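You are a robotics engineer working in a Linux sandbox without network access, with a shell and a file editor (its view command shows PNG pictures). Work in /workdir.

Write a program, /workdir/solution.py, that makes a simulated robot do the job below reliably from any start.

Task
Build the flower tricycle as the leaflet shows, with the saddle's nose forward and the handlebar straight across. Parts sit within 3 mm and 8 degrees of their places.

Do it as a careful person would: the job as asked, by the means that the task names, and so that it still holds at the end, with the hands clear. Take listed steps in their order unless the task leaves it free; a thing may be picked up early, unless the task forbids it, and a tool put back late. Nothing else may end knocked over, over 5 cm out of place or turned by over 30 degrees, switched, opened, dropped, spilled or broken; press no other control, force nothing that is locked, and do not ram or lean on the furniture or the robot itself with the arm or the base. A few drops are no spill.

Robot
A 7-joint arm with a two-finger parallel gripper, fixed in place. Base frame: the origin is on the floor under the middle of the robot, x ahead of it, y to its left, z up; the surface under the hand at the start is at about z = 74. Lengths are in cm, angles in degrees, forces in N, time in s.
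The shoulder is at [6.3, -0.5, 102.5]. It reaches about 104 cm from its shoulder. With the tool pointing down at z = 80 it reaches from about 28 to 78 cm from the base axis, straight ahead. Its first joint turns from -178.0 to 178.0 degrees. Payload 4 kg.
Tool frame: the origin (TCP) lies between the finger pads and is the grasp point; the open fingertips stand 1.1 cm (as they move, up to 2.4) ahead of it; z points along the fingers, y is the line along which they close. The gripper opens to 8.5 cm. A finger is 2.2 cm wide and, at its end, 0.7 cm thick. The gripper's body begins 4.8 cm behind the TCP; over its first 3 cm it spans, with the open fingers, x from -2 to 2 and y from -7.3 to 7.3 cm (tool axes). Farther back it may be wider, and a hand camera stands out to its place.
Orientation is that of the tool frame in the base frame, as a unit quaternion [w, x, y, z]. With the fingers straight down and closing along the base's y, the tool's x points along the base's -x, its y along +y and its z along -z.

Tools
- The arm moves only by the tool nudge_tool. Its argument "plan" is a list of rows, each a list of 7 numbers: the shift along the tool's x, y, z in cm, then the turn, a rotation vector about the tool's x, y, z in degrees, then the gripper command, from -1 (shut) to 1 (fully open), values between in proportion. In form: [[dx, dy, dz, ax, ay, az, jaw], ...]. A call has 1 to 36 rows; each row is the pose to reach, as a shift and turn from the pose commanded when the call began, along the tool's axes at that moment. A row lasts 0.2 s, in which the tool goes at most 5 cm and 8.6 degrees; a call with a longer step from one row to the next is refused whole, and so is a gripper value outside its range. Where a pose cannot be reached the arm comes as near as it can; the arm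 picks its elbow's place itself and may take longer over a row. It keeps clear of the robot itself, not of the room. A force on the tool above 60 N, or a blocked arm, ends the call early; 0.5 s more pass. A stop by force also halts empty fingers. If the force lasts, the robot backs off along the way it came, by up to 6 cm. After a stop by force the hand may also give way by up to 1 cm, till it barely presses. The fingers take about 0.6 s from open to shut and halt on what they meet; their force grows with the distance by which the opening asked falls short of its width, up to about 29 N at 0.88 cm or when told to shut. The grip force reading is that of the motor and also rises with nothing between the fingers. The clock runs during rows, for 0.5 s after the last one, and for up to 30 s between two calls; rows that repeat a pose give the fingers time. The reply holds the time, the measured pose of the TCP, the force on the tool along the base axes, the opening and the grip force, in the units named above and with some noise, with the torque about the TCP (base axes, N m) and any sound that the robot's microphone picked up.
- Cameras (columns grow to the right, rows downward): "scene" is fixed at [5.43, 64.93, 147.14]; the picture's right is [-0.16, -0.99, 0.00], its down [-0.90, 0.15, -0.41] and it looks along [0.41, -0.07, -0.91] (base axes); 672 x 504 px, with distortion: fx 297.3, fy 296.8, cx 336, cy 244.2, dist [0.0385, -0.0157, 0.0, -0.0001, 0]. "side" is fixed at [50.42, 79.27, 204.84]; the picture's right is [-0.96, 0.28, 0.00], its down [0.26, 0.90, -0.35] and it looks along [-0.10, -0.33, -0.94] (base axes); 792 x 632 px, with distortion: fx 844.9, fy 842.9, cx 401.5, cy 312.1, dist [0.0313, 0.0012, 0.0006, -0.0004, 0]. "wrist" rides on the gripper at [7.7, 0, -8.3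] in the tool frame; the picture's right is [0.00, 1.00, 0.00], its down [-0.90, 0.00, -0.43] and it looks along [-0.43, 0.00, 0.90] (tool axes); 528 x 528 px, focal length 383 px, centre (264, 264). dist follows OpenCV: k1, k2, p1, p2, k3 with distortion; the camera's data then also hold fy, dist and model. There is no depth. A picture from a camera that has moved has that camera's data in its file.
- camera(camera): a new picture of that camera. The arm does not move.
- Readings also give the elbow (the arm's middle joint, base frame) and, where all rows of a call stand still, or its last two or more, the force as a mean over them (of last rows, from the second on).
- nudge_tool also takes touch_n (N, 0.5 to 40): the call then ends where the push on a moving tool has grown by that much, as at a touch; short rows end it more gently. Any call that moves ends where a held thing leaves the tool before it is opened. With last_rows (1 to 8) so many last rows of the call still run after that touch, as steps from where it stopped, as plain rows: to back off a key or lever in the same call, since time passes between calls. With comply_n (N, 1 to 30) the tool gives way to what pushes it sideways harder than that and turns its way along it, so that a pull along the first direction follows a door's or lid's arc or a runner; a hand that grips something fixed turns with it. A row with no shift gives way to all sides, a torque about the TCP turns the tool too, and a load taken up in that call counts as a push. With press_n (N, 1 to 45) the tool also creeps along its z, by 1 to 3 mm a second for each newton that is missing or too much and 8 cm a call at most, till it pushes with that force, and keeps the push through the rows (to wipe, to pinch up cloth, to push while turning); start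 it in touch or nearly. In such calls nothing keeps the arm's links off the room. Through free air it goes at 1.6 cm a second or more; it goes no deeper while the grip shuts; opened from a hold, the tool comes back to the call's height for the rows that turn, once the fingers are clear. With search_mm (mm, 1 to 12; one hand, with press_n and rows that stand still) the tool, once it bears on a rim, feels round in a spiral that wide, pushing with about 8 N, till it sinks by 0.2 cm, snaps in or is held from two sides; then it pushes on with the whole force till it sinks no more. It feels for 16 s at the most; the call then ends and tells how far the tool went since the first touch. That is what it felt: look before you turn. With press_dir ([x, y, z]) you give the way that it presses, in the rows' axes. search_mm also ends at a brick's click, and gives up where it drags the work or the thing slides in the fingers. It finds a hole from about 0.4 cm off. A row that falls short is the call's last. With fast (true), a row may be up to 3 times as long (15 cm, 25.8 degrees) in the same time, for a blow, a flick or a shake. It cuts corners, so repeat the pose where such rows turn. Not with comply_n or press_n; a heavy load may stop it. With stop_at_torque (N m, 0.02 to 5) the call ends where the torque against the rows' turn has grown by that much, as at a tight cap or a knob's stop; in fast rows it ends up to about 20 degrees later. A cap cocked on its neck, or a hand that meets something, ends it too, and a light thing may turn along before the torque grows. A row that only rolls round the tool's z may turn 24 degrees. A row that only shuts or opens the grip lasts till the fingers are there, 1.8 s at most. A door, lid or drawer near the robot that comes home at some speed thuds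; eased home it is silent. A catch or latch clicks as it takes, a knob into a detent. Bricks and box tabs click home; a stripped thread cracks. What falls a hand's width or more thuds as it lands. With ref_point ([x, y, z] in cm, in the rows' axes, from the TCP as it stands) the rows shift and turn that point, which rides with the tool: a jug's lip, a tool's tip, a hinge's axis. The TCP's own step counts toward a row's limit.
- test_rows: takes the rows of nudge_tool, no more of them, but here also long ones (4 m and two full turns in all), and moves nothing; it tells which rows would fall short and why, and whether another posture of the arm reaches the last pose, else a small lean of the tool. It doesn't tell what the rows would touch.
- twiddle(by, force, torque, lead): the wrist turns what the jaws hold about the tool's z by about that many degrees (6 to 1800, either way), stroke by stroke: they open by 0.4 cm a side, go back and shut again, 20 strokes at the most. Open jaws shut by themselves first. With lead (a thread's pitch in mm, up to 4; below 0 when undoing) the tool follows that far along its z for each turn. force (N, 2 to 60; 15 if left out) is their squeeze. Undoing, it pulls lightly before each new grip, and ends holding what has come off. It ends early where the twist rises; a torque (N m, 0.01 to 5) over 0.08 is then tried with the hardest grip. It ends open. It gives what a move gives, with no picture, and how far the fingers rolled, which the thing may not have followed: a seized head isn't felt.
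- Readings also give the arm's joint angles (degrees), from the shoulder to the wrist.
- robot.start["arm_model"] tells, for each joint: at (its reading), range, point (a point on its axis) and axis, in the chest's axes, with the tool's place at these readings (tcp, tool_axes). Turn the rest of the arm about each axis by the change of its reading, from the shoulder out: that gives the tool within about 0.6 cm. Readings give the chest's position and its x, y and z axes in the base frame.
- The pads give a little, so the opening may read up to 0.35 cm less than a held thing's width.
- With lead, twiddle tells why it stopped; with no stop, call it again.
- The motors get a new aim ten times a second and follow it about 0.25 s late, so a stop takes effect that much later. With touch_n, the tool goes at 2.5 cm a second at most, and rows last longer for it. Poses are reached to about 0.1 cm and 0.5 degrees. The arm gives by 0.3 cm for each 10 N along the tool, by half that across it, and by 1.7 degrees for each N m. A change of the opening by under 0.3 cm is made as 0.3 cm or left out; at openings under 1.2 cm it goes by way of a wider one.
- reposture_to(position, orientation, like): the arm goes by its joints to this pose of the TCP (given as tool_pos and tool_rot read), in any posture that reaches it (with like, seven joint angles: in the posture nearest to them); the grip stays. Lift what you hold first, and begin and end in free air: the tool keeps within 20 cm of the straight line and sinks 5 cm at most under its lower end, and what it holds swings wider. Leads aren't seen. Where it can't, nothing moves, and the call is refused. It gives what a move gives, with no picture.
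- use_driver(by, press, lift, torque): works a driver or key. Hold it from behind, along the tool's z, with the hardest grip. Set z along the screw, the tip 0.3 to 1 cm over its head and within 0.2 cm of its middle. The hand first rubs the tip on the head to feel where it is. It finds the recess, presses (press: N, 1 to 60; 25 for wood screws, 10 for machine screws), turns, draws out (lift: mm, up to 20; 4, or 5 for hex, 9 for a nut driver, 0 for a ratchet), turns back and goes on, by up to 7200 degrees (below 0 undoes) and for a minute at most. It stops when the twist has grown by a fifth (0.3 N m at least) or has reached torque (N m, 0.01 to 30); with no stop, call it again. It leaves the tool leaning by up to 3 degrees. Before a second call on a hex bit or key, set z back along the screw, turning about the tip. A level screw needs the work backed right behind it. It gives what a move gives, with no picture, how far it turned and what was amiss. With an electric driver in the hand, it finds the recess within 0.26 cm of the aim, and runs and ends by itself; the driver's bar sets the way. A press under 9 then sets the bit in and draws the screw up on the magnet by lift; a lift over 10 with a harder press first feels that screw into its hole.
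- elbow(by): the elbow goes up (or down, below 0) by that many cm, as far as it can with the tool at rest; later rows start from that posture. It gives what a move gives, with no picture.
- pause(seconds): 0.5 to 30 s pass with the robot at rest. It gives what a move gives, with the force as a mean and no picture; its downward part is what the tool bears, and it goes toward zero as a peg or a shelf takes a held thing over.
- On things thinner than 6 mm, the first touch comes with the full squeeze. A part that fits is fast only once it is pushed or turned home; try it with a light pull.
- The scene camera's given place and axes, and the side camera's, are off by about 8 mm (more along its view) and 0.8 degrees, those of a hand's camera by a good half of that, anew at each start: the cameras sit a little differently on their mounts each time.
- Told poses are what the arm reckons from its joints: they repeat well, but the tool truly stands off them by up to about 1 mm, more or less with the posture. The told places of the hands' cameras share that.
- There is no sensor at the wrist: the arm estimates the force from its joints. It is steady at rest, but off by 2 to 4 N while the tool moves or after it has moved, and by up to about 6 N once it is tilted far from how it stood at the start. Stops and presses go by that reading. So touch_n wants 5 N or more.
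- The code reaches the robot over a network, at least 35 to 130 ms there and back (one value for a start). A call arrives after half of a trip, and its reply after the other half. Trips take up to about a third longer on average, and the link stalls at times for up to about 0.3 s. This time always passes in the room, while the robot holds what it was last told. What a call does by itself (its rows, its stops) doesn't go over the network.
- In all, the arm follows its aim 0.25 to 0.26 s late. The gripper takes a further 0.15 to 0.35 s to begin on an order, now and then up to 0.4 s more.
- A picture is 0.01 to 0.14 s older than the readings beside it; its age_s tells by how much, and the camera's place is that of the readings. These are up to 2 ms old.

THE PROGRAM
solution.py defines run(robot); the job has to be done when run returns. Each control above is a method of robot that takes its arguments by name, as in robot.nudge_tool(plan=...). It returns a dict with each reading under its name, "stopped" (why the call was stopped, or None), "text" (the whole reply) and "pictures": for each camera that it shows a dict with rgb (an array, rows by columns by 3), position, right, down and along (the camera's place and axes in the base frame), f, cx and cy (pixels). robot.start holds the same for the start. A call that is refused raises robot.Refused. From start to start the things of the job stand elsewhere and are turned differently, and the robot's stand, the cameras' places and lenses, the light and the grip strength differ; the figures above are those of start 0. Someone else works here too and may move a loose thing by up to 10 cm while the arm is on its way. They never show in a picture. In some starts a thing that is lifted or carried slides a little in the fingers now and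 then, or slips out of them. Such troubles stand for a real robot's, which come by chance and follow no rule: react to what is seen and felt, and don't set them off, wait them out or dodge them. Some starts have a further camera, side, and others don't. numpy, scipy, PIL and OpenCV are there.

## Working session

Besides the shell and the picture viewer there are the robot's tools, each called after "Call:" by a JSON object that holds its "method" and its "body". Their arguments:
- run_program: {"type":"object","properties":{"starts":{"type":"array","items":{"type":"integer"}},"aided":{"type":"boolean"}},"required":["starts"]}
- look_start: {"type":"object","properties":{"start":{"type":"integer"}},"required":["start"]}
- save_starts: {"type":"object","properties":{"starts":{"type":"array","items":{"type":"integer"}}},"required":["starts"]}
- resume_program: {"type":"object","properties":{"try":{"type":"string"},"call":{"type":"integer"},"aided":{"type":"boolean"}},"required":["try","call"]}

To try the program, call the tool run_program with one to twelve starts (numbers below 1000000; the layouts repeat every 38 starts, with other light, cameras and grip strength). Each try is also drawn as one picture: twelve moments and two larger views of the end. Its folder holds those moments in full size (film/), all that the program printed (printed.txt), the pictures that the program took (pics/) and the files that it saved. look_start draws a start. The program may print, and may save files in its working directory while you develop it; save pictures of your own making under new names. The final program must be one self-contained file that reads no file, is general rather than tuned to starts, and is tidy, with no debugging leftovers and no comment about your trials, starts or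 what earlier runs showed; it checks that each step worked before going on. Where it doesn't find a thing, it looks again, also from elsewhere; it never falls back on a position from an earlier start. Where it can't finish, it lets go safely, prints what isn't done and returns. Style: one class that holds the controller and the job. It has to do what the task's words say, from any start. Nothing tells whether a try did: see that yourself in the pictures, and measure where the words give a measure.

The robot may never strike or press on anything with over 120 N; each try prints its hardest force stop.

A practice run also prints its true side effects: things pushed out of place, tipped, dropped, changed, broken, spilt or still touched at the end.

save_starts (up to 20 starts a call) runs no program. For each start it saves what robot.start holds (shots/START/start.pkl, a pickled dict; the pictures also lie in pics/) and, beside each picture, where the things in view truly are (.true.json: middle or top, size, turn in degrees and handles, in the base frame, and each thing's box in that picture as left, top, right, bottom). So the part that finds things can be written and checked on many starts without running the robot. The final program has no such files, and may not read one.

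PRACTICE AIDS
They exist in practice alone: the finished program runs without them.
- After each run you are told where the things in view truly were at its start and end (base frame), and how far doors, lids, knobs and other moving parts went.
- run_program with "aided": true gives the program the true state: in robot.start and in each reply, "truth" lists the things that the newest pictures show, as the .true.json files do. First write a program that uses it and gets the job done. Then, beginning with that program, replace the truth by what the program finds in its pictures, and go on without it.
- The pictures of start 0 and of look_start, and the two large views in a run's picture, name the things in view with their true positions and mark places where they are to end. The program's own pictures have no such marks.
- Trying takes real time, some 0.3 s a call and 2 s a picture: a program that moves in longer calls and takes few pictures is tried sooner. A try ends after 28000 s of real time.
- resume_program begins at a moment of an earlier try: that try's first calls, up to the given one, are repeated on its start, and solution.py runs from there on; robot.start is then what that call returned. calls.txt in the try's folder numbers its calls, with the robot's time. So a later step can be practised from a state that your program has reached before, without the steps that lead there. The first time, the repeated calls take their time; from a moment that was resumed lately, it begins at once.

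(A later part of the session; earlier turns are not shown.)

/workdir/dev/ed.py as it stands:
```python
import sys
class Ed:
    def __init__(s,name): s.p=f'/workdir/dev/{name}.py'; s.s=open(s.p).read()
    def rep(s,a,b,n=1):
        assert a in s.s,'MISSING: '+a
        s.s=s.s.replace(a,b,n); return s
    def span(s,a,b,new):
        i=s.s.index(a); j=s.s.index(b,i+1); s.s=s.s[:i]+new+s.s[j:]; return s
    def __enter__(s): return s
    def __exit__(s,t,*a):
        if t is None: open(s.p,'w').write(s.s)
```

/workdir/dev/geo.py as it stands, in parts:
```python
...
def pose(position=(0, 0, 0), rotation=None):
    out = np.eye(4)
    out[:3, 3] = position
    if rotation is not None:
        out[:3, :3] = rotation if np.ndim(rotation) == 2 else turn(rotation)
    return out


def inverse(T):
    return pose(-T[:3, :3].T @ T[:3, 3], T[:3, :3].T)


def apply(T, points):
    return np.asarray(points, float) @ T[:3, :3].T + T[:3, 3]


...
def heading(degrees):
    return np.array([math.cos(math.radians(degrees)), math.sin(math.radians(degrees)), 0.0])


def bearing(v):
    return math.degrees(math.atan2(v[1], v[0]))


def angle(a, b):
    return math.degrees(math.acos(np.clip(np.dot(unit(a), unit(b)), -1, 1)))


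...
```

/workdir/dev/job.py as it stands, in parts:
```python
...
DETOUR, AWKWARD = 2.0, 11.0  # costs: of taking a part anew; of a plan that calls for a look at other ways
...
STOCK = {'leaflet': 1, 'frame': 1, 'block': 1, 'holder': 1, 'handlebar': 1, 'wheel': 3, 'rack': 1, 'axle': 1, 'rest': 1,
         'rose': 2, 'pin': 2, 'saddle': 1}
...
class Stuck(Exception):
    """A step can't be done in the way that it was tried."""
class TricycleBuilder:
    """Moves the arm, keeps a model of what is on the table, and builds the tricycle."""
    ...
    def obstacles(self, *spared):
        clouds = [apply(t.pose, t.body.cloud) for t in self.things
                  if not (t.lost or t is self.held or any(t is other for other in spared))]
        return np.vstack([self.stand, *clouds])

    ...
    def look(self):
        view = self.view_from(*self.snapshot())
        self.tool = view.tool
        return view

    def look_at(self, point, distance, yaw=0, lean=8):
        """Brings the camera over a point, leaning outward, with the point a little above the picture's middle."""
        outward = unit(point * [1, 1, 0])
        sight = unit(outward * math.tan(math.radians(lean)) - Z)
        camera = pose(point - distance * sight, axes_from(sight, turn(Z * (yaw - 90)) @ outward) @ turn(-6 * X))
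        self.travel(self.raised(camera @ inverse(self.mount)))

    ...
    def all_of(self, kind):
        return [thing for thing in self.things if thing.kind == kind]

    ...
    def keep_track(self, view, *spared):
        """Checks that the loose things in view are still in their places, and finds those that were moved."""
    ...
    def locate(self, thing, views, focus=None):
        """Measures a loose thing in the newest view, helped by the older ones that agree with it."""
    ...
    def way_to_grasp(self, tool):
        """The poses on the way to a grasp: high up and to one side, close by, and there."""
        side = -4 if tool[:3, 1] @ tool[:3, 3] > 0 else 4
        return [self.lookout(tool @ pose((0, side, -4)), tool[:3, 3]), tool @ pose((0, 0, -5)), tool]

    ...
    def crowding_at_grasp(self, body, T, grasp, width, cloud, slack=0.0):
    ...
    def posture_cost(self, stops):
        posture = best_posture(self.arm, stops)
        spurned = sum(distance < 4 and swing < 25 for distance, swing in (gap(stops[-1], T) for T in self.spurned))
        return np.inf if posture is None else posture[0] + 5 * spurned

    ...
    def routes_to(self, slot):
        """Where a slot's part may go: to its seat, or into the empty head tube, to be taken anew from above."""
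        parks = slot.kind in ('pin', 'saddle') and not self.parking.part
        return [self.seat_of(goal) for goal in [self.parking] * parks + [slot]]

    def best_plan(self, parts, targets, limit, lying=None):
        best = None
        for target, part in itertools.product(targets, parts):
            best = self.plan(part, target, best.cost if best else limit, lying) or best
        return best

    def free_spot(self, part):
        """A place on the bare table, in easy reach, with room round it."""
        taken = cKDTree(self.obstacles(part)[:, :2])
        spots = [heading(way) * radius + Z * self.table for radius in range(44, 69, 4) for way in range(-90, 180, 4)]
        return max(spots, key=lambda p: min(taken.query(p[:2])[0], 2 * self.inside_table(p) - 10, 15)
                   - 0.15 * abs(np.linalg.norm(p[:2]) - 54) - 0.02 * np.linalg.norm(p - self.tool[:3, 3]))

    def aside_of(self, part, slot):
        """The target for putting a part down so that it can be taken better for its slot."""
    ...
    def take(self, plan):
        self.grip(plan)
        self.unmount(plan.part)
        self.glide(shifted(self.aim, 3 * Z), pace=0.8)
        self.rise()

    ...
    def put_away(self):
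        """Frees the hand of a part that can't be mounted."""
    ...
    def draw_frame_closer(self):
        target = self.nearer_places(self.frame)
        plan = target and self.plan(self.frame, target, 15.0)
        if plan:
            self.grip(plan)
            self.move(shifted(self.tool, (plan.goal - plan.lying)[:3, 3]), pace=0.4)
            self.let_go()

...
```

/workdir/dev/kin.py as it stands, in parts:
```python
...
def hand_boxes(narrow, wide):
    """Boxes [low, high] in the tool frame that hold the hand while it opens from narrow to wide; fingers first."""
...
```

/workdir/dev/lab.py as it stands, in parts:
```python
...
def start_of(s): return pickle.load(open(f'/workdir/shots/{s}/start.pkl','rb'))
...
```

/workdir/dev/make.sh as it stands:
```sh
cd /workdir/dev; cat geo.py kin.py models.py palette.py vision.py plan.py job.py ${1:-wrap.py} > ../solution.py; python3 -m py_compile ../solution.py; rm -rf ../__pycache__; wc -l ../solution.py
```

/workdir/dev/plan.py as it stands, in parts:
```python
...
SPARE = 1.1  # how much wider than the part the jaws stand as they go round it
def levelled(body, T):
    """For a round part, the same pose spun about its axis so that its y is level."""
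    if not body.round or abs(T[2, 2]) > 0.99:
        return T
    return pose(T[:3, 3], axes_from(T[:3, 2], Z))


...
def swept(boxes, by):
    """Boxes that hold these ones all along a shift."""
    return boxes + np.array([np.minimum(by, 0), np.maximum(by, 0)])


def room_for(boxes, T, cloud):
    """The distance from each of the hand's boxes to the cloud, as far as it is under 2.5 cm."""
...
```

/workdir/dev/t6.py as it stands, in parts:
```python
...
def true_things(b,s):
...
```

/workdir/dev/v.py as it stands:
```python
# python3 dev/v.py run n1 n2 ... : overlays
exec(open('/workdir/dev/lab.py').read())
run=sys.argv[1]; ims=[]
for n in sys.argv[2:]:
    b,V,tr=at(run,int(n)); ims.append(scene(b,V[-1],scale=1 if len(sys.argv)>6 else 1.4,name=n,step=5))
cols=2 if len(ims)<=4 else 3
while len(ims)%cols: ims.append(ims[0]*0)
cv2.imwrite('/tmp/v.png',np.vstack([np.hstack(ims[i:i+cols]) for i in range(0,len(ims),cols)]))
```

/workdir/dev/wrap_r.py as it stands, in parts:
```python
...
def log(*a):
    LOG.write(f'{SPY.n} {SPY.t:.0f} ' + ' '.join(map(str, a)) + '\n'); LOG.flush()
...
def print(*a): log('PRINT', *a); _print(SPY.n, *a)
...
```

View /tmp/v.png

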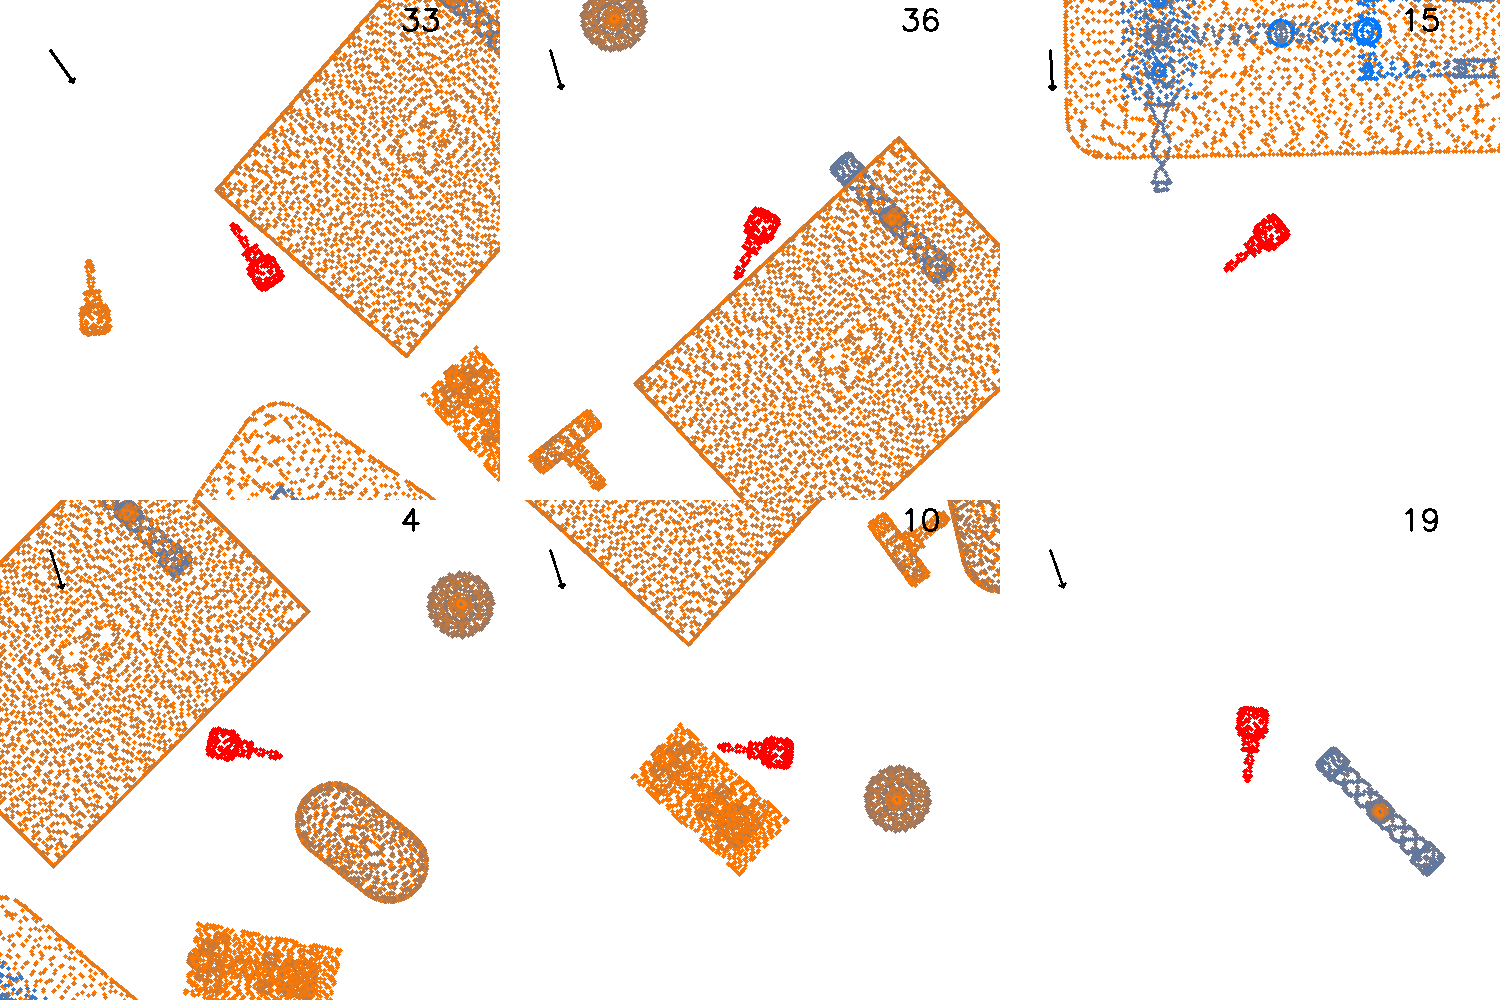

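```bash
cd /workdir/dev; python3 - <<'E'
from ed import Ed
with Ed('plan') as e:
    e.rep('''def grasps_of(body, T, table):
    """The ways to take a part that lies at T: [(cost, tool pose in the part's frame, width)], cheapest first."""
    found = []
    down = -T[2, :3]
    for grip in body.grips:
''','''def pinches_of(body, T):
    """Grips on the outermost points of a part that lies at T, or of its head; they serve only to move it aside."""
    grips = []
    for points, way in itertools.product((body.corners, body.corners[body.corners[:, 2] > 0.72]), range(0, 180, 10)):
        closing = heading(way) @ T[:3, :3]
        along = points @ closing
        ends = np.array([points[np.abs(along - end) < 0.03].mean(0) for end in (along.min(), along.max())])
        skew = angle(ends[1] - ends[0], closing)
        if skew < 25 and np.ptp(along) < 7.5:
            grips.append(SimpleNamespace(middle=ends.mean(0), closing=closing, width=round(np.ptp(along), 1),
                                         patch=ends - ends.mean(0), cost=7 + skew / 5))
    return grips


def grasps_of(body, T, table, pinches):
    """The ways to take a part that lies at T: [(cost, tool pose in the part's frame, width)], cheapest first."""
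    found = []
    down = -T[2, :3]
    for grip in body.grips + (pinches_of(body, T) if pinches else []):
''')
    e.rep("for x in (0, -0.3, 0.3, -0.6, 0.6) for depth in (0.35, 0.7, 1.1)])", "for x in np.arange(-3, 4) * 0.28 for depth in (0.35, 0.7, 1.1)])")
with Ed('job') as e:
    e.rep("""        for cost, grasp, width in [(0, inverse(part.grip), part.width)] if held else grasps_of(body, T, self.table):
""","""        pinches = body.is_part and not target.slot
        for cost, grasp, width in [(0, inverse(part.grip), part.width)] if held else grasps_of(body, T, self.table, pinches):
""")
    e.span("    def aside_of(", "    def nearer_places", '''    def aside_of(self, part):
        """The target for putting a part down so that it can be taken better for its slot."""
        slot = next(step for step in self.steps if step.kind == part.kind and not step.part)
        spot, routes, body, goals, costs = self.free_spot(part), self.routes_to(slot), part.body, [], []
        for rest in body.rests:
            for yaw in range(0, 360, 60) if rest.handy else ():
                T = pose(spot, Z * (bearing(spot) + yaw)) @ rest.pose
                onward = self.best_plan([part], routes, AWKWARD, T)
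                goals += [T @ same for same in body.alike]
                costs += [0.6 * onward.cost if onward else 2 * AWKWARD] * len(body.alike)
        return SimpleNamespace(slot=None, goals=np.array(goals), costs=DETOUR + np.array(costs), way=-Z, stroke=0.3, known={})

    def loose_parts(self, kinds):
        return [thing for thing in self.things if thing.body.is_part and thing.kind in kinds
                and not thing.lost and not any(step.part is thing for step in self.steps)]

    def choose(self, slot):
        """The best plan for a slot's part: straight to its seat, or first to where it can be taken better; or None."""
        parts = self.loose_parts([slot.kind])
        parts = [part for part in parts if part is self.held or part is self.parking.part] or parts
        best = self.best_plan(parts, self.routes_to(slot), 25.0)
        if best is None or best.cost > AWKWARD:
            for part in parts:
                best = self.plan(part, self.aside_of(part), best.cost if best else 50.0) or best
        return best

    def clear_way(self, slot):
        """A plan to put aside a loose part that lies in the way of this slot's part, or None."""
        places = [part.pose[:3, 3] for part in self.loose_parts([slot.kind])]
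        nearby = [(min(np.linalg.norm(other.pose[:3, 3] - place) for place in places), k, other)
                  for k, other in enumerate(self.loose_parts(STOCK)) if places and other.kind != slot.kind]
        for distance, _, other in sorted(nearby):
            if distance < 14 and (plan := self.plan(other, self.aside_of(other), 50.0)):
                return plan
        return None

''')
    e.span("        if not self.held:\n            self.draw_frame_closer()", "        if plan.target.slot:\n            self.insert", '''        if self.held and self.held.kind != slot.kind:
            self.put_away()
        if not self.held:
            self.draw_frame_closer()
        plan = self.choose(slot)
        if plan is None and not self.held:
            self.examine(self.loose_parts([slot.kind]))
            plan = self.choose(slot) or self.clear_way(slot)
        if plan and not self.held:
            self.take(plan)
            plan = self.plan(self.held, plan.target, 50.0) or self.plan(self.held, self.aside_of(self.held), 50.0)
        if plan is None:
            if self.held:
                self.put_away()
            self.spurned.clear()
            raise Stuck(f'no way was found to bring a {slot.kind}')
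''')
    e.rep('''    def sits_right(self, slot):''', '''    def examine(self, parts):
        """Takes a closer look at loose parts, and at what lies round them."""
        for part in parts:
            views, place = [], part.pose[:3, 3]
            for yaw in (-30, 30):
                self.look_at(place, 32, yaw, lean=max(0, np.linalg.norm(place[:2]) - 62))
                views.append(self.look())
                self.keep_track(views[-1], part)
                self.locate(part, views)

    def sits_right(self, slot):''')
with Ed('t6') as e:
    e.rep("""            try: plan=b.choose(slot)
            except Stuck as e: txt+='NONE'; break
""","""            plan=b.choose(slot) or b.clear_way(slot)
            if not plan: txt+='NONE'; break
            if plan.part.kind!=slot.kind: txt+='!'+plan.part.kind
            if not plan.target.slot: txt+='w%.1f:'%plan.width
""")
with Ed('wrap') as e:
    e.rep("p = super().choose(slot); log(", "p = super().choose(slot)\n        if p is None: log('PLAN NONE'); return p\n        log(")
E
cd ..; sh dev/make.sh; export OMP_NUM_THREADS=1 OPENBLAS_NUM_THREADS=1; python3 dev/t6.py 33 > /tmp/o1 2>&1 & python3 dev/t6.py 36; wait; cat /tmp/o1
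```

```text
1980 ../solution.py
36 50s wh:3(-8,37) wh:3 pi:7(-8,83)P1 pi:NONE wh:2 ax:3 ho:1 ro:1 ro:2(30,30) sa:9(-8,82)P1 ha:0
33 92s wh:3(-8,38) wh:4 pi:6(-8,82)P1 pi:w4.0:15A6(-8,83)P1 wh:2 ax:3 ho:1 ro:1 ro:w3.5:11(60,-35)A7(-38,48) sa:7(-23,68)P1 ha:0
```

```bash
cd /workdir; cat > /tmp/a.py <<'E'
__name__='x'; exec(open('/workdir/dev/t6.py').read())
s=36; b=TricycleBuilder(SimpleNamespace(start=start_of(s))); true_things(b,s); print(b.arm)
p=max(b.all_of('pin'),key=lambda t:t.pose[0,3]); T=levelled(p.body,p.pose); blk=b.all_of('block')[0]
print(apply(inverse(blk.pose)@T,[[0,0,-1.7],[0,0,1.5]]))
cloud=apply(blk.pose,blk.body.cloud); R=[]
for cost,g,w in grasps_of(p.body,T,74,True):
    wide=w+SPARE; tool=T@g
    if angle(tool[:3,2],-Z)>25: continue
    own=min(room_for(swept(hand_boxes(wide, wide), -5 * Z), g, p.body.cloud).min()-0.2,room_for(hand_boxes(w + 0.3, wide), g, p.body.cloud).min()-0.03)
    if own<0: continue
    d=room_for(swept(hand_boxes(w, wide), -5 * Z),tool,cloud); R.append((d[:10].min(),d[:10].argmin(),cost,w,angle(tool[:3,2],-Z),b.posture_cost(b.way_to_grasp(tool)),b.crowding_at_grasp(p.body,T,g,w,b.obstacles(p)))) if d[:10].min()>0 else 0
for r in sorted(R)[::-1][:14]: print(np.array(r).round(2))
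E
export OMP_NUM_THREADS=1 OPENBLAS_NUM_THREADS=1; python3 /tmp/a.py
```

```text
namespace(shoulder=array([  6.01,   0.01, 102.48]), upper=np.float64(42.073618812742986), fore=np.float64(31.440485047149007), hand=np.float64(30.950040387695783), limits=array([[-175.,  175.],
       [-126.,  126.],
       [-175.,  175.],
       [   2.,  145.],
       [-175.,  175.],
       [-117.,  117.],
       [-175.,  175.]]))
[[-1.866  7.492  0.8  ]
 [ 1.121  8.639  0.8  ]]
[ 0.91  5.   11.28  1.9   7.5    inf   inf]
[ 0.91  0.   11.28  1.9   7.5    inf   inf]
[ 0.91  5.   13.25  1.9  15.     inf   inf]
[ 0.91  0.   13.25  1.9  15.     inf   inf]
[ 0.88  5.   11.26  1.9   0.     inf   inf]
[ 0.88  5.   11.26  1.9   0.     inf   inf]
[ 0.88  0.   11.26  1.9   0.     inf   inf]
[ 0.88  0.   11.26  1.9   0.     inf   inf]
[ 0.7   5.   11.28  1.9   7.5   3.09   inf]
[ 0.7   0.   11.28  1.9   7.5   0.8    inf]
[ 0.7   5.   11.28  1.9   7.5   3.09   inf]
[ 0.7   0.   11.28  1.9   7.5   0.8    inf]
[ 0.6   5.   11.25  1.9  15.     inf   inf]
[ 0.6   0.   11.25  1.9  15.     inf   inf]
```

```bash
cd /workdir; cat > /tmp/a.py <<'E'
__name__='x'; exec(open('/workdir/dev/t6.py').read())
s=36; b=TricycleBuilder(SimpleNamespace(start=start_of(s))); true_things(b,s)
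p=max(b.all_of('pin'),key=lambda t:t.pose[0,3]); T=levelled(p.body,p.pose); blk=b.all_of('block')[0]
cloud=apply(blk.pose,blk.body.cloud); R=[]
print([(t.kind,np.linalg.norm(t.pose[:3,3]-T[:3,3]).round(1)) for t in b.things])
for cost,g,w in grasps_of(p.body,T,74,True):
    wide=w+SPARE; tool=T@g
    if angle(tool[:3,2],-Z)>50: continue
    own=min(room_for(swept(hand_boxes(wide, wide), -5 * Z), g, p.body.cloud).min()-0.2,room_for(hand_boxes(w + 0.3, wide), g, p.body.cloud).min()-0.03)
    if own<0: continue
    d=room_for(swept(hand_boxes(w, wide), -5 * Z),tool,cloud)
    if d[:10].min()<0.12: continue
    pc=b.posture_cost(b.way_to_grasp(tool))
    if pc==np.inf: continue
    D=[(room_for(swept(hand_boxes(w, wide), -5 * Z),tool,apply(t.pose,t.body.cloud)),t.kind) for t in b.things if t is not p]
    m=min(D,key=lambda x:min(x[0][:10].min()-0.12,x[0][10:].min()-0.5))
    R.append((round(min(m[0][:10].min()-0.12,m[0][10:].min()-0.5),2),m[1],m[0].argmin(),round(cost,1),w,round(angle(tool[:3,2],-Z)),round(bearing(inverse(blk.pose)[:3,:3]@tool[:3,1])),round(pc,1),b.crowding_at_grasp(p.body,T,g,w,b.obstacles(p))))
for r in sorted(R)[::-1][:14]: print(*r)
E
export OMP_NUM_THREADS=1 OPENBLAS_NUM_THREADS=1; python3 /tmp/a.py
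```

```text
[('frame', np.float64(36.8)), ('wheel', np.float64(61.3)), ('wheel', np.float64(58.8)), ('wheel', np.float64(57.2)), ('pin', np.float64(41.2)), ('rose', np.float64(21.4)), ('pin', np.float64(0.0)), ('rose', np.float64(15.0)), ('saddle', np.float64(15.0)), ('handlebar', np.float64(8.3)), ('axle', np.float64(27.6)), ('holder', np.float64(29.8)), ('rest', np.float64(26.4)), ('block', np.float64(8.1)), ('leaflet', np.float64(44.5))]
-0.12 handlebar 9 13.9 3.9 8 177 0.6 inf
-0.12 handlebar 9 13.6 3.9 8 177 0.6 inf
-0.12 handlebar 9 12.7 3.9 0 177 4.0 inf
-0.12 handlebar 9 12.7 3.9 0 177 3.8 inf
-0.12 handlebar 9 11.4 1.9 15 167 1.6 inf
-0.12 handlebar 9 11.3 1.9 15 167 1.6 inf
-0.12 handlebar 9 11.3 1.9 8 167 3.1 inf
-0.12 handlebar 9 11.3 1.9 8 167 3.1 inf
-0.12 handlebar 8 11.6 4.0 8 -173 0.1 inf
-0.12 handlebar 8 11.5 4.0 8 -173 0.1 inf
-0.12 handlebar 8 8.6 1.9 15 157 3.2 inf
-0.12 handlebar 8 8.6 1.9 15 157 3.1 inf
-0.12 handlebar 8 8.5 1.9 8 157 3.8 inf
-0.12 handlebar 8 8.5 1.9 8 157 3.8 inf
```

Call:
{"method": "run_program", "body": {"starts": [33,0,28], "aided": true}}

```text
start 33: the program ran to its end; ended at 871 s after 415 calls; force stops 0; side effects: tc rose on the floor; tc rose broken; tc rose broken; picture: runs/017_start33/film.png
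truly, at the start (base frame, cm): tricycle frame middle [23.9, 34.3, 80.5], turned -34.0 degrees; coiled paper wheel middle [0.8, 48.9, 79.1], turned -37.0 degrees; coiled paper wheel middle [4.7, 54.0, 79.1], turned -37.0 degrees; coiled paper wheel middle [8.3, 59.4, 79.1], turned -37.0 degrees; red linchpin middle [46.7, 33.0, 74.8], turned -56.0 degrees; orange paper rose middle [64.3, 9.2, 76.2], turned 156.0 degrees; red linchpin middle [44.3, 41.9, 74.8], turned -84.0 degrees; orange paper rose middle [66.8, 37.2, 76.2], turned -73.0 degrees; black saddle middle [42.4, 14.5, 76.1], turned -134.0 degrees; gold handlebar middle [61.0, 21.9, 77.5], turned -41.0 degrees; blue-headed axle middle [37.6, 19.8, 76.1], turned -49.0 degrees; woven flower holder middle [50.8, 5.9, 75.7], turned -79.0 degrees; pin block middle [53.2, 23.2, 75.2], turned -41.0 degrees; axle rest middle [37.2, 19.4, 75.1], turned -48.0 degrees; leaflet middle [44.9, 68.2, 87.3], turned -33.0 degrees
truly, at the end (base frame, cm): tricycle frame middle [24.0, 34.4, 80.5], turned -34.0 degrees; coiled paper wheel middle [31.2, 29.6, 79.9], turned -34.0 degrees; coiled paper wheel middle [13.6, 34.8, 80.1], turned -34.0 degrees; coiled paper wheel middle [19.7, 43.8, 80.1], turned -34.0 degrees; red linchpin middle [12.5, 32.9, 80.9], turned 74.0 degrees; orange paper rose middle [-15.9, 30.5, 2.2], turned 18.0 degrees; red linchpin middle [21.0, 45.6, 80.9], turned -138.0 degrees; orange paper rose middle [17.8, 40.9, 85.5], turned 173.0 degrees; black saddle middle [42.4, 14.5, 76.1], turned -134.0 degrees; gold handlebar middle [61.0, 21.9, 77.5], turned -41.0 degrees; blue-headed axle middle [30.6, 28.7, 79.9], turned -34.0 degrees; woven flower holder middle [16.7, 39.3, 83.6], turned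 146.0 degrees; wheel stand middle [4.6, 54.1, 75.0], turned -37.0 degrees; axle rest middle [37.2, 19.4, 75.1], turned -49.0 degrees; leaflet middle [44.9, 68.2, 87.3], turned -33.0 degrees; pin block middle [53.2, 23.2, 75.2], turned -41.0 degrees
302 right rose: the arm found no way to a pose
302 right rose: the arm found no way to a pose
320 right rose: the rose left the fingers
342 right rose: the rose did not go in
354 right rose: the rose did not go in
365 right rose: the rose did not go in
376 right rose: the rose did not go in
387 right rose: the rose did not go in
398 right rose: the rose did not go in
405 right rose: the hand has no room at the seat
409 Not done: right rose, saddle, handlebar

start 0: the program ran to its end; ended at 1043 s after 538 calls; force stops 0; side effects: none; picture: runs/017_start0/film.png
truly, at the start (base frame, cm): tricycle frame middle [27.9, 41.2, 80.5], turned 65.0 degrees; coiled paper wheel middle [5.3, 50.6, 79.1], turned -52.0 degrees; coiled paper wheel middle [10.4, 54.6, 79.1], turned -52.0 degrees; coiled paper wheel middle [15.3, 58.9, 79.1], turned -52.0 degrees; red linchpin middle [41.7, 38.0, 74.8], turned -36.0 degrees; orange paper rose middle [57.2, 43.4, 76.2], turned 45.0 degrees; red linchpin middle [70.8, 20.3, 74.8], turned 166.0 degrees; orange paper rose middle [59.4, 8.6, 76.2], turned -167.0 degrees; black saddle middle [47.8, 14.7, 76.3], turned -77.0 degrees; gold handlebar middle [64.6, 26.0, 77.5], turned -45.0 degrees; blue-headed axle middle [37.4, 20.5, 76.1], turned -67.0 degrees; woven flower holder middle [52.8, 12.7, 75.7], turned 137.0 degrees; pin block middle [56.9, 27.9, 75.2], turned -45.0 degrees; axle rest middle [36.9, 20.3, 75.1], turned -67.0 degrees
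truly, at the end (base frame, cm): tricycle frame middle [27.8, 41.3, 80.5], turned 66.0 degrees; coiled paper wheel middle [31.3, 49.3, 79.9], turned 66.0 degrees; coiled paper wheel middle [29.2, 31.0, 80.1], turned 66.0 degrees; coiled paper wheel middle [19.3, 35.5, 80.1], turned 66.0 degrees; red linchpin middle [31.2, 30.3, 80.9], turned -74.0 degrees; orange paper rose middle [22.5, 34.1, 85.5], turned -61.0 degrees; red linchpin middle [17.4, 36.4, 80.9], turned 5.0 degrees; orange paper rose middle [26.1, 32.5, 85.5], turned 144.0 degrees; black saddle middle [27.1, 39.6, 84.7], turned 64.0 degrees; gold handlebar middle [29.0, 43.9, 88.1], turned -114.0 degrees; blue-headed axle middle [32.3, 48.9, 79.9], turned 66.0 degrees; woven flower holder middle [24.3, 33.3, 83.6], turned -114.0 degrees; axle rest middle [36.9, 20.3, 75.1], turned -67.0 degrees; wheel stand middle [10.3, 54.8, 75.0], turned -52.0 degrees; pin block middle [56.9, 27.9, 75.2], turned -45.0 degrees; leaflet middle [42.1, 71.8, 87.3], turned -38.0 degrees
72 left linchpin: the pin is not where it was
105 left linchpin: the hand has no room at the seat
351 saddle: the saddle lies otherwise than planned for
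355 saddle: the saddle lies otherwise than planned for
365 saddle: the fingers did not close on the saddle
380 saddle: the hand has no room at the seat
415 saddle: the saddle did not go in
538 Not done: left linchpin, right linchpin

start 28: the program ran to its end; ended at 929 s after 467 calls; force stops 0; side effects: none; picture: runs/017_start28/film.png
truly, at the start (base frame, cm): tricycle frame middle [52.9, 37.7, 80.5], turned 45.0 degrees; coiled paper wheel middle [34.6, 50.6, 79.1], turned -73.0 degrees; coiled paper wheel middle [40.8, 52.6, 79.1], turned -73.0 degrees; coiled paper wheel middle [46.9, 54.8, 79.1], turned -73.0 degrees; red linchpin middle [58.0, 18.8, 74.8], turned 157.0 degrees; orange paper rose middle [65.6, 33.3, 75.2], turned -9.0 degrees; red linchpin middle [39.2, 24.9, 74.8], turned -41.0 degrees; orange paper rose middle [63.3, 7.2, 76.2], turned -168.0 degrees; black saddle middle [95.3, 14.0, 76.1], turned -172.0 degrees; gold handlebar middle [76.8, 17.8, 77.5], turned -47.0 degrees; blue-headed axle middle [48.2, 15.0, 76.1], turned -48.0 degrees; woven flower holder middle [79.1, 0.9, 75.7], turned 33.0 degrees; wheel stand middle [40.8, 52.7, 75.0], turned -73.0 degrees
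truly, at the end (base frame, cm): tricycle frame middle [52.8, 37.7, 80.5], turned 45.0 degrees; coiled paper wheel middle [42.7, 35.3, 80.1], turned 45.0 degrees; coiled paper wheel middle [50.5, 27.6, 80.1], turned 45.0 degrees; coiled paper wheel middle [58.8, 43.9, 79.9], turned -135.0 degrees; red linchpin middle [41.1, 36.7, 80.9], turned 122.0 degrees; orange paper rose middle [47.9, 30.0, 85.5], turned -32.0 degrees; red linchpin middle [52.0, 26.0, 80.9], turned 121.0 degrees; orange paper rose middle [45.2, 32.7, 85.5], turned -77.0 degrees; black saddle middle [51.5, 36.3, 84.7], turned 45.0 degrees; gold handlebar middle [54.8, 39.7, 88.1], turned -134.0 degrees; blue-headed axle middle [59.6, 43.1, 79.9], turned 45.0 degrees; woven flower holder middle [46.6, 31.4, 83.6], turned 45.0 degrees; axle rest middle [47.8, 14.7, 75.1], turned -48.0 degrees; pin block middle [69.2, 20.0, 75.2], turned -47.0 degrees; wheel stand middle [40.8, 52.7, 75.0], turned -73.0 degrees; leaflet middle [63.8, 63.1, 87.3], turned -45.0 degrees
466 Not done: left linchpin, right linchpin, right rose
```

```bash
cd /workdir; ls runs | tail -4
```

```text
016_start11
017_start0
017_start28
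017_start33
```

```bash
cd /workdir; ls -la --time-style=full-iso solution.py runs/017_start*/log.txt | cut -c30-; sh dev/S 017_start33 | grep -v "touch_n': 8" | awk '$1<260' | cut -c1-120 | grep -E "PLAN|END"; sh dev/L 017_start33 240 345 170 | grep -vE "locate frame"
```

```text
87 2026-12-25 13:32:08.889352016 +0000 runs/017_start0/log.txt
33 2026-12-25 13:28:53.729342686 +0000 runs/017_start28/log.txt
39 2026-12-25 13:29:21.669344022 +0000 runs/017_start33/log.txt
20 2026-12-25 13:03:18.139271898 +0000 solution.py
19 PLAN left rear wheel to left rear wheel cost 3.2 w 1.46 -8 37 cpu 25
43 PLAN right rear wheel to right rear wheel cost 3.7 w 1.46 1 0 cpu 22
68 PLAN left linchpin to head tube cost 6.3 w 1.58 -8 83 cpu 1
91 PLAN left linchpin to left linchpin cost 0.8 w 1.58 0 -1 cpu 4
115 PLAN right linchpin to table cost 17.1 w 3.99 0 15 cpu 5
132 PLAN right linchpin to head tube cost 8.7 w 1.58 -7 82 cpu 1
155 PLAN right linchpin to right linchpin cost 0.9 w 1.58 0 0 cpu 4
179 PLAN front wheel to front wheel cost 2.2 w 1.46 -15 0 cpu 2
202 PLAN front axle to front axle cost 2.9 w 1.99 0 15 cpu 2
227 PLAN flower holder to flower holder cost 0.9 w 4.1 0 0 cpu 0
250 PLAN left rose to left rose cost 0.7 w 3.45 -8 -8 cpu 3
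240 grip holder [0.01,0.0,0.01,0.23,0.07,-0.31] err [-0.01,0.04,0.06] tilt 0/0
241 nud 5 [16.62,39.21,91.75] F[-0.8,0.4,0.8] w 3.84 26.1 
242 grip holder [0.0,-0.0,-0.0,0.03,-0.01,-0.01] err [-0.01,-0.03,0.13] tilt 0/1
243 nud 4 [16.63,39.26,86.74] F[0.1,0.6,-0.3] w 3.84 25.8 
244 grip holder [-0.0,-0.0,0.0,-0.01,-0.05,0.03] err [0.01,0.05,0.1] tilt 0/1
245 nud 2 [16.64,39.26,86.76] F[0.1,0.6,-0.5] w 3.84 25.7 
246 nud 7 {'touch_n': 8} [16.6,39.23,85.43] F[-0.8,-0.1,6.2] w 3.84 26.3 
247 grip holder [-0.0,0.0,0.0,-0.05,-0.09,0.05] err [-0.02,-0.02,0.08] tilt 0/0
248 nud 3 [16.59,39.21,85.43] F[-0.2,1.3,0.4] w 5.04 0.1 
249 nud 6 [16.7,39.29,90.17] F[-0.2,1.0,0.8] w 5.04 0.1 
250 MOUNTED flower holder 1 True [-0.02,0.08,-0.07,1.14] err [-0.03,0.02,-0.03] tilt 1/0
250 PLAN left rose to left rose cost 0.7 w 3.45 -8 -8 cpu 3
251 nud 2 [16.77,39.23,95.45] F[-1.1,0.7,-1.0] w 5.04 0.0 
252 rep 0 [63.59,34.6,95.56] F[-0.8,0.5,0.7] w 5.04 0.0 [ 34 55 -1 35 8 88 106]
253 nud 3 [63.57,34.62,95.57] F[-0.7,0.6,0.7] w 8.51 0.1 
254 locate rose 1 moved [0.03,-0.05,0.0,-0.05,-0.04,-0.0] err [-0.17,0.04,0.05] tilt 0/0
255 nud 5 [65.96,37.82,84.11] F[0.3,0.3,-0.2] w 4.53 0.0 
256 locate rose 2 moved [-0.01,-0.0,0.01,-0.06,-0.12,0.0] err [-0.18,0.04,0.05] tilt 0/0
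257 nud 11 {'touch_n': 9} [66.49,37.34,79.17] F[0.2,-0.1,1.2] w 4.53 0.0 
259 nud 3 [66.51,37.39,79.28] F[0.0,-0.4,3.6] w 3.13 25.4 heard: crack
260 nud 5 [66.43,37.38,82.17] F[-0.6,1.2,-0.1] w 3.13 25.0 
261 nud 5 [64.12,35.75,98.19] F[0.4,2.4,-1.5] w 3.13 25.5 
262 rep 0 [17.83,40.98,99.6] F[0.2,0.6,0.1] w 3.13 24.4 [ 70 22 -1 88 -5 75 -43]
263 grip rose [0.01,-0.02,0.02,-0.68,-0.46,0.01] err [0.12,0.14,0.15] tilt 1/1
264 nud 3 [17.92,40.91,95.83] F[0.2,0.5,1.4] w 3.13 25.1 
265 grip rose [0.0,-0.01,0.01,-0.25,-0.16,-0.04] err [0.12,0.13,0.06] tilt 0/1
266 nud 4 [17.88,40.91,90.89] F[-1.0,0.6,1.0] w 3.13 25.1 
267 grip rose [0.0,-0.0,0.0,-0.11,0.01,0.07] err [0.07,0.12,0.15] tilt 0/1
268 nud 2 [17.89,40.92,90.92] F[-1.0,0.3,0.7] w 3.13 24.8 
269 nud 10 {'touch_n': 8} [17.92,40.96,88.55] F[-0.2,-0.4,6.6] w 3.13 25.7 
270 grip rose [0.0,-0.0,-0.01,0.62,0.3,-0.1] err [0.12,0.09,0.12] tilt 1/2
271 nud 3 [17.91,40.94,88.57] F[0.0,0.5,0.2] w 4.37 0.1 
272 nud 6 [18.53,41.08,93.27] F[-0.2,0.6,-0.4] w 4.37 0.0 
273 MOUNTED left rose 1 True [0.01,-0.02,0.01,1.05] err [0.1,0.03,0.07] tilt 1/0
273 PLAN right rose to table cost 17.4 w 3.45 60 -35 cpu 29
274 nud 1 [18.52,41.07,95.54] F[-0.1,1.0,-0.3] w 4.37 0.2 
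275 rep 0 [60.4,4.5,95.51] F[-1.1,1.5,1.5] w 4.37 0.1 [-19 45 -1 74 -43 82 123]
276 nud 3 [60.4,4.51,95.52] F[-1.1,1.4,1.4] w 8.51 0.0 
277 locate rose 1 moved [-0.01,-0.03,-0.0,-0.07,-0.17,0.0] err [0.08,0.09,0.04] tilt 180/180
278 nud 6 [64.37,3.53,78.82] F[-0.9,0.2,0.5] w 4.6 0.0 
279 locate rose 2 moved [0.02,0.02,0.01,-0.01,-0.11,0.0] err [0.1,0.1,0.05] tilt 180/180
280 nud 12 {'touch_n': 9} [64.38,7.95,76.4] F[-1.6,1.1,0.8] w 4.6 0.0 
282 nud 3 [64.39,7.94,76.43] F[-1.5,1.1,0.8] w 3.36 24.8 
283 nud 5 [64.43,7.96,79.42] F[-1.2,0.9,-0.2] w 3.36 25.2 
284 nud 5 [64.39,7.94,95.38] F[-1.7,-0.2,1.0] w 3.36 24.3 
285 rep 0 [36.98,50.12,93.0] F[-1.5,0.3,0.8] w 3.24 27.6 [ 38 58 -26 44 -3 93 113]
286 rep 0 [-9.22,65.95,99.55] F[-0.3,1.2,-0.4] w 3.24 27.5 [ 99 61 -41 22 41 100 105]
287 grip rose [0.04,-0.02,0.02,-0.72,-0.82,-1.31] err [-0.0,-0.02,-0.02] tilt 113/114
288 nud 8 [-9.49,67.39,77.72] F[-0.7,0.5,-0.1] w 3.24 27.7 
289 nud 5 {'touch_n': 7} [-9.49,67.3,77.11] F[-0.1,0.7,0.1] w 3.24 27.4 
290 nud 3 [-9.49,67.3,77.13] F[-0.2,0.8,0.2] w 4.39 0.0 
291 nud 6 [-11.76,65.68,81.23] F[-1.2,1.7,-0.1] w 4.39 0.0 
291 PLAN right rose to right rose cost 9.0 w 3.45 -27 62 cpu 5
292 nud 5 [-11.76,65.57,95.7] F[-0.9,1.9,0.3] w 4.39 0.1 
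293 rep 0 [-3.08,65.6,95.96] F[-1.0,0.2,-0.2] w 4.39 0.0 [ 84 53 -14 44 -9 81 -49]
294 nud 3 [-3.1,65.6,95.98] F[-1.0,0.2,-0.2] w 8.51 0.1 
295 locate rose 1 moved [-0.1,0.19,-0.05,0.01,0.12,-0.93] err [-0.08,0.01,0.07] tilt 85/87
296 nud 6 [-5.26,68.79,82.0] F[-0.3,0.3,-0.5] w 4.53 0.0 
297 locate rose 2 moved [-0.0,-0.01,0.01,0.04,-0.04,-0.12] err [-0.09,0.01,0.08] tilt 85/87
298 nud 11 {'touch_n': 9} [-7.4,68.47,77.55] F[-0.3,0.2,-0.2] w 4.53 0.0 
300 nud 3 [-7.38,68.49,77.6] F[-0.3,0.0,2.3] w 3.24 27.9 
301 nud 5 [-7.41,68.5,80.57] F[-0.6,-1.0,-1.4] w 3.24 28.6 
302 nud 5 [-7.51,67.01,96.53] F[0.0,0.0,-1.3] w 3.24 28.4 
302 REFUSED reposture_to it found no way there; nothing moved
302 REFUSED reposture_to it found no way there; nothing moved
302 REFUSED reposture_to it found no way there; nothing moved
302 PRINT right rose: the arm found no way to a pose
302 PLAN right rose to right rose cost 10.7 w 3.45 -27 62 cpu 0
302 REFUSED reposture_to it found no way there; nothing moved
302 REFUSED reposture_to it found no way there; nothing moved
302 REFUSED reposture_to it found no way there; nothing moved
302 PRINT right rose: the arm found no way to a pose
302 PLAN right rose to table cost 4.9 w 3.45 -27 -13 cpu 30
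303 rep 0 [-8.28,66.28,99.76] F[-1.0,-0.4,0.7] w 3.2 28.3 [ 92 49 -36 48 35 78 -134]
304 grip rose [-0.17,0.05,-0.06,0.57,-6.05,1.27] err [-0.29,0.01,0.07] tilt 70/66
305 nud 8 [-8.36,66.47,78.44] F[-1.7,0.3,0.7] w 3.2 28.1 
306 nud 5 {'touch_n': 7} [-8.3,66.47,77.95] F[-1.0,-0.2,3.3] w 3.2 28.3 
307 nud 3 [-8.42,66.44,77.86] F[-1.5,0.4,0.6] w 4.37 0.0 
308 nud 6 [-9.14,65.49,82.69] F[-0.5,1.9,0.3] w 4.37 0.1 
308 PLAN right rose to right rose cost 2.0 w 3.45 37 -26 cpu 4
309 nud 4 [-9.14,65.48,95.81] F[0.2,1.0,0.1] w 4.37 0.1 
310 rep 0 [-6.4,61.69,95.62] F[-1.1,0.5,-0.3] w 4.37 0.2 [ 82 40 -4 78 -41 57 94]
311 nud 3 [-6.41,61.78,95.63] F[-1.0,0.2,-0.5] w 8.51 0.0 
312 locate rose 1 moved [0.15,0.01,-0.03,0.23,-0.1,-0.52] err [-0.12,0.07,-0.01] tilt 64/64
313 nud 6 [-4.14,65.13,80.83] F[0.0,0.0,-0.1] w 4.53 0.1 
314 locate rose 2 moved [0.01,-0.0,-0.01,0.13,-0.1,-0.32] err [-0.11,0.06,-0.02] tilt 64/64
315 nud 12 {'touch_n': 9} [-7.05,66.3,76.86] F[-1.1,0.1,0.7] w 4.53 0.0 
317 nud 3 [-7.03,66.31,76.9] F[-0.6,0.0,0.8] w 3.08 26.4 
318 nud 5 [-6.99,66.31,79.87] F[-0.4,-0.1,-0.2] w 3.08 26.6 
319 nud 5 [-7.02,66.23,95.83] F[0.0,1.2,-0.6] w 3.08 25.9 
320 rep 0 [3.64,54.73,96.38] F[-0.4,0.6,0.6] w 2.39 0.2 [ 92 28 5 86 -10 54 33] heard: thud stopped: the held thing left the tool
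320 PRINT right rose: the rose left the fingers
321 nud 3 [3.59,54.73,96.33] F[-1.0,0.6,0.8] w 8.49 0.1 
322 rep 0 [2.5,46.92,107.65] F[-1.4,1.0,0.1] w 8.49 0.1 [ 36 15 -75 102 31 52 -35]
323 PLAN right rose to right rose cost 7.9 w 3.45 -38 47 cpu 6
324 rep 0 [3.93,39.08,95.66] F[-0.2,0.6,-0.5] w 8.49 0.0 [ 71 35 -52 93 36 84 19]
325 locate rose 1 moved [0.07,0.07,0.0,-0.0,-0.03,0.13] err [0.18,0.02,-0.03] tilt 85/92
326 nud 6 [5.42,42.9,80.99] F[0.2,0.6,-0.6] w 4.6 0.1 
327 locate rose 2 moved [-0.02,-0.02,-0.0,0.1,-0.06,1.37] err [0.16,-0.0,-0.03] tilt 85/92
328 nud 12 {'touch_n': 9} [8.11,41.35,77.02] F[-0.5,1.4,0.9] w 4.6 0.0 
330 nud 3 [8.1,41.37,77.03] F[-0.6,1.6,0.9] w 3.29 26.2 
331 nud 5 [8.12,41.35,80.06] F[-0.5,0.5,-1.3] w 3.29 26.6 
332 nud 5 [7.99,41.32,96.06] F[-1.4,1.4,-1.1] w 3.2 24.8 
333 rep 0 [16.43,38.49,99.65] F[0.1,-0.8,-0.5] w 3.2 24.2 [ 48 43 -32 70 0 102 143]
334 grip rose [-0.19,-0.05,0.07,-0.97,-2.7,-1.03] err [-0.07,-0.11,-0.24] tilt 14/17
335 nud 4 [16.45,38.52,96.0] F[0.8,-0.9,-0.6] w 3.2 24.9 
336 grip rose [-0.01,0.01,-0.01,-0.07,0.37,0.19] err [-0.09,-0.16,-0.21] tilt 0/4
337 nud 4 [16.42,38.51,90.98] F[-0.1,0.2,-0.9] w 3.2 25.0 
338 grip rose [-0.01,-0.0,0.0,-0.11,-0.1,-0.04] err [-0.03,-0.13,-0.22] tilt 0/4
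339 nud 2 [16.43,38.52,91.02] F[-0.1,0.4,-0.8] w 3.2 25.0 
340 nud 10 {'touch_n': 8} [16.41,38.53,90.39] F[0.6,0.4,1.0] w 3.2 24.4 stopped in row 5: TOUCH
341 grip rose [0.01,-0.01,-0.0,0.28,0.02,-0.12] err [-0.04,-0.14,-0.22] tilt 0/4
342 nud 3 [16.45,38.58,91.4] F[0.3,-0.3,-1.2] w 3.2 24.6 
342 PRINT right rose: the rose did not go in
342 PLAN right rose to right rose cost 3.3 w 3.45 -35 50 cpu 0
343 nud 2 [16.46,38.6,98.33] F[0.4,-0.6,-0.8] w 3.2 25.6 
344 rep 0 [16.49,38.55,99.67] F[-0.1,-0.7,-1.7] w 3.2 25.0 [ 50 43 -30 69 0 103 142]
345 grip rose [0.01,-0.0,0.0,-0.08,-0.33,-0.08] err [-0.0,-0.13,-0.32] tilt 14/17
```

```bash
cd /workdir; sh dev/L 017_start33 346 356 170 | grep -vE "locate frame"; sh dev/L 017_start33 396 415 170 | grep -vE "locate frame"; grep -h "heard" runs/01[3-7]*/log.txt | cut -c1-170;  rm -f /tmp/v.png; python3 dev/v.py 017_start33 258 329 338 341 353 405
```

```text
346 nud 3 [16.46,38.48,95.95] F[0.4,-1.2,-0.3] w 3.2 24.6 
347 grip rose [-0.01,0.02,-0.01,-0.03,0.44,0.39] err [-0.12,-0.08,-0.24] tilt 1/4
348 nud 4 [16.41,38.49,90.99] F[0.9,-0.4,-0.9] w 3.2 24.7 
349 grip rose [-0.0,-0.01,0.0,0.06,-0.11,-0.28] err [-0.03,-0.16,-0.19] tilt 0/4
350 nud 2 [16.47,38.59,91.04] F[0.3,-0.5,-0.2] w 3.2 24.8 
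351 nud 10 {'touch_n': 8} [16.5,38.58,90.38] F[-0.1,-0.9,0.6] w 3.2 24.9 stopped in row 5: TOUCH
352 nud 2 {'press_n': 8, 'search_mm': 3, 'press_dir': [-0.8, 0.0, 0.6]} [16.43,38.45,89.9] F[0.6,-3.0,7.9] w 3.08 26.9 the tool went since the first touch: [-0.08, -0.14,
353 grip rose [-0.17,0.01,0.02,0.44,-1.91,0.31] err [-0.37,-0.35,-0.74] tilt 2/21
354 nud 4 [16.45,38.51,91.21] F[-0.1,0.2,-0.8] w 3.04 26.7 
354 PRINT right rose: the rose did not go in
354 PLAN right rose to right rose cost 3.5 w 3.45 -33 52 cpu 0
355 nud 3 [16.48,38.48,98.22] F[0.5,-1.1,-1.7] w 3.04 26.6 
356 rep 0 [16.69,38.31,99.67] F[-0.7,0.0,-0.4] w 3.04 26.8 [ 50 38 -16 75 -12 97 141]
396 nud 10 {'touch_n': 8} [16.89,38.37,89.59] F[0.8,-0.3,-0.1] w 3.08 19.7 stopped in row 8: TOUCH
397 grip rose [0.0,-0.01,-0.01,-0.46,0.62,-0.22] err [-0.52,-0.29,-1.03] tilt 1/18
398 nud 4 [16.91,38.45,91.49] F[0.3,-0.4,-1.6] w 3.08 19.4 
398 PRINT right rose: the rose did not go in
398 PLAN right rose to right rose cost 5.5 w 3.45 -31 54 cpu 0
399 nud 2 [16.94,38.39,98.42] F[0.2,-0.6,-0.8] w 3.08 19.7 
400 rep 0 [16.83,38.37,99.63] F[-0.4,-0.6,-1.3] w 3.08 19.7 [ 43 41 -32 74 -5 97 134]
401 grip rose [0.0,-0.0,-0.0,-0.06,0.06,-0.05] err [-0.26,-0.07,-1.12] tilt 17/35
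402 nud 4 [16.8,38.37,96.05] F[-0.5,-0.2,0.1] w 3.08 19.2 
403 grip rose [-0.01,0.0,0.0,0.23,-0.28,0.05] err [-0.47,-0.29,-0.99] tilt 0/18
404 nud 4 [16.84,38.36,91.0] F[1.0,-0.3,-0.1] w 3.08 18.4 
405 grip rose [0.28,0.01,-0.04,0.08,0.59,0.12] err [-0.56,-0.25,-1.03] tilt 1/17
405 PRINT right rose: the hand has no room at the seat
406 nud 25 {'touch_n': 7} [16.83,38.36,89.28] F[0.4,0.4,0.4] w 3.08 19.2 stopped in row 6: TOUCH
407 nud 3 [16.83,38.36,89.28] F[0.5,0.5,-0.2] w 4.32 0.1 heard: thud, thud
408 nud 6 [20.48,40.26,92.22] F[0.8,-0.6,-1.0] w 4.32 0.0 
409 nud 1 [20.48,40.31,95.4] F[0.9,0.4,0.0] w 4.32 0.0 
409 PRINT Not done: right rose, saddle, handlebar
409 END cpu 240
306 620  rep 0  [50.41,-12.88,100.65]  F[2.5,-0.3,-1.8] w 2.48 0.0 [-16  23   1  84  -1  73  44] heard: thud stopped: the held thing left the tool
259 544  nud 3  [66.51,37.39,79.28] e[0.05,0.02,0.11] F[0.0,-0.4,3.6] w 3.13 25.4  heard: crack
320 741  rep 0  [3.64,54.73,96.38]  F[-0.4,0.6,0.6] w 2.39 0.2 [ 92  28   5  86 -10  54  33] heard: thud stopped: the held thing left the tool
352 811  nud 2 {'press_n': 8, 'search_mm': 3, 'press_dir': [-0.8, 0.0, 0.6]} [16.43,38.45,89.9] e[-0.07,-0.13,-0.48] F[0.6,-3.0,7.9] w 3.08 26.9  the tool went since the 
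407 868  nud 3  [16.83,38.36,89.28] e[0.0,0.0,0.0] F[0.5,0.5,-0.2] w 4.32 0.1  heard: thud, thud
```

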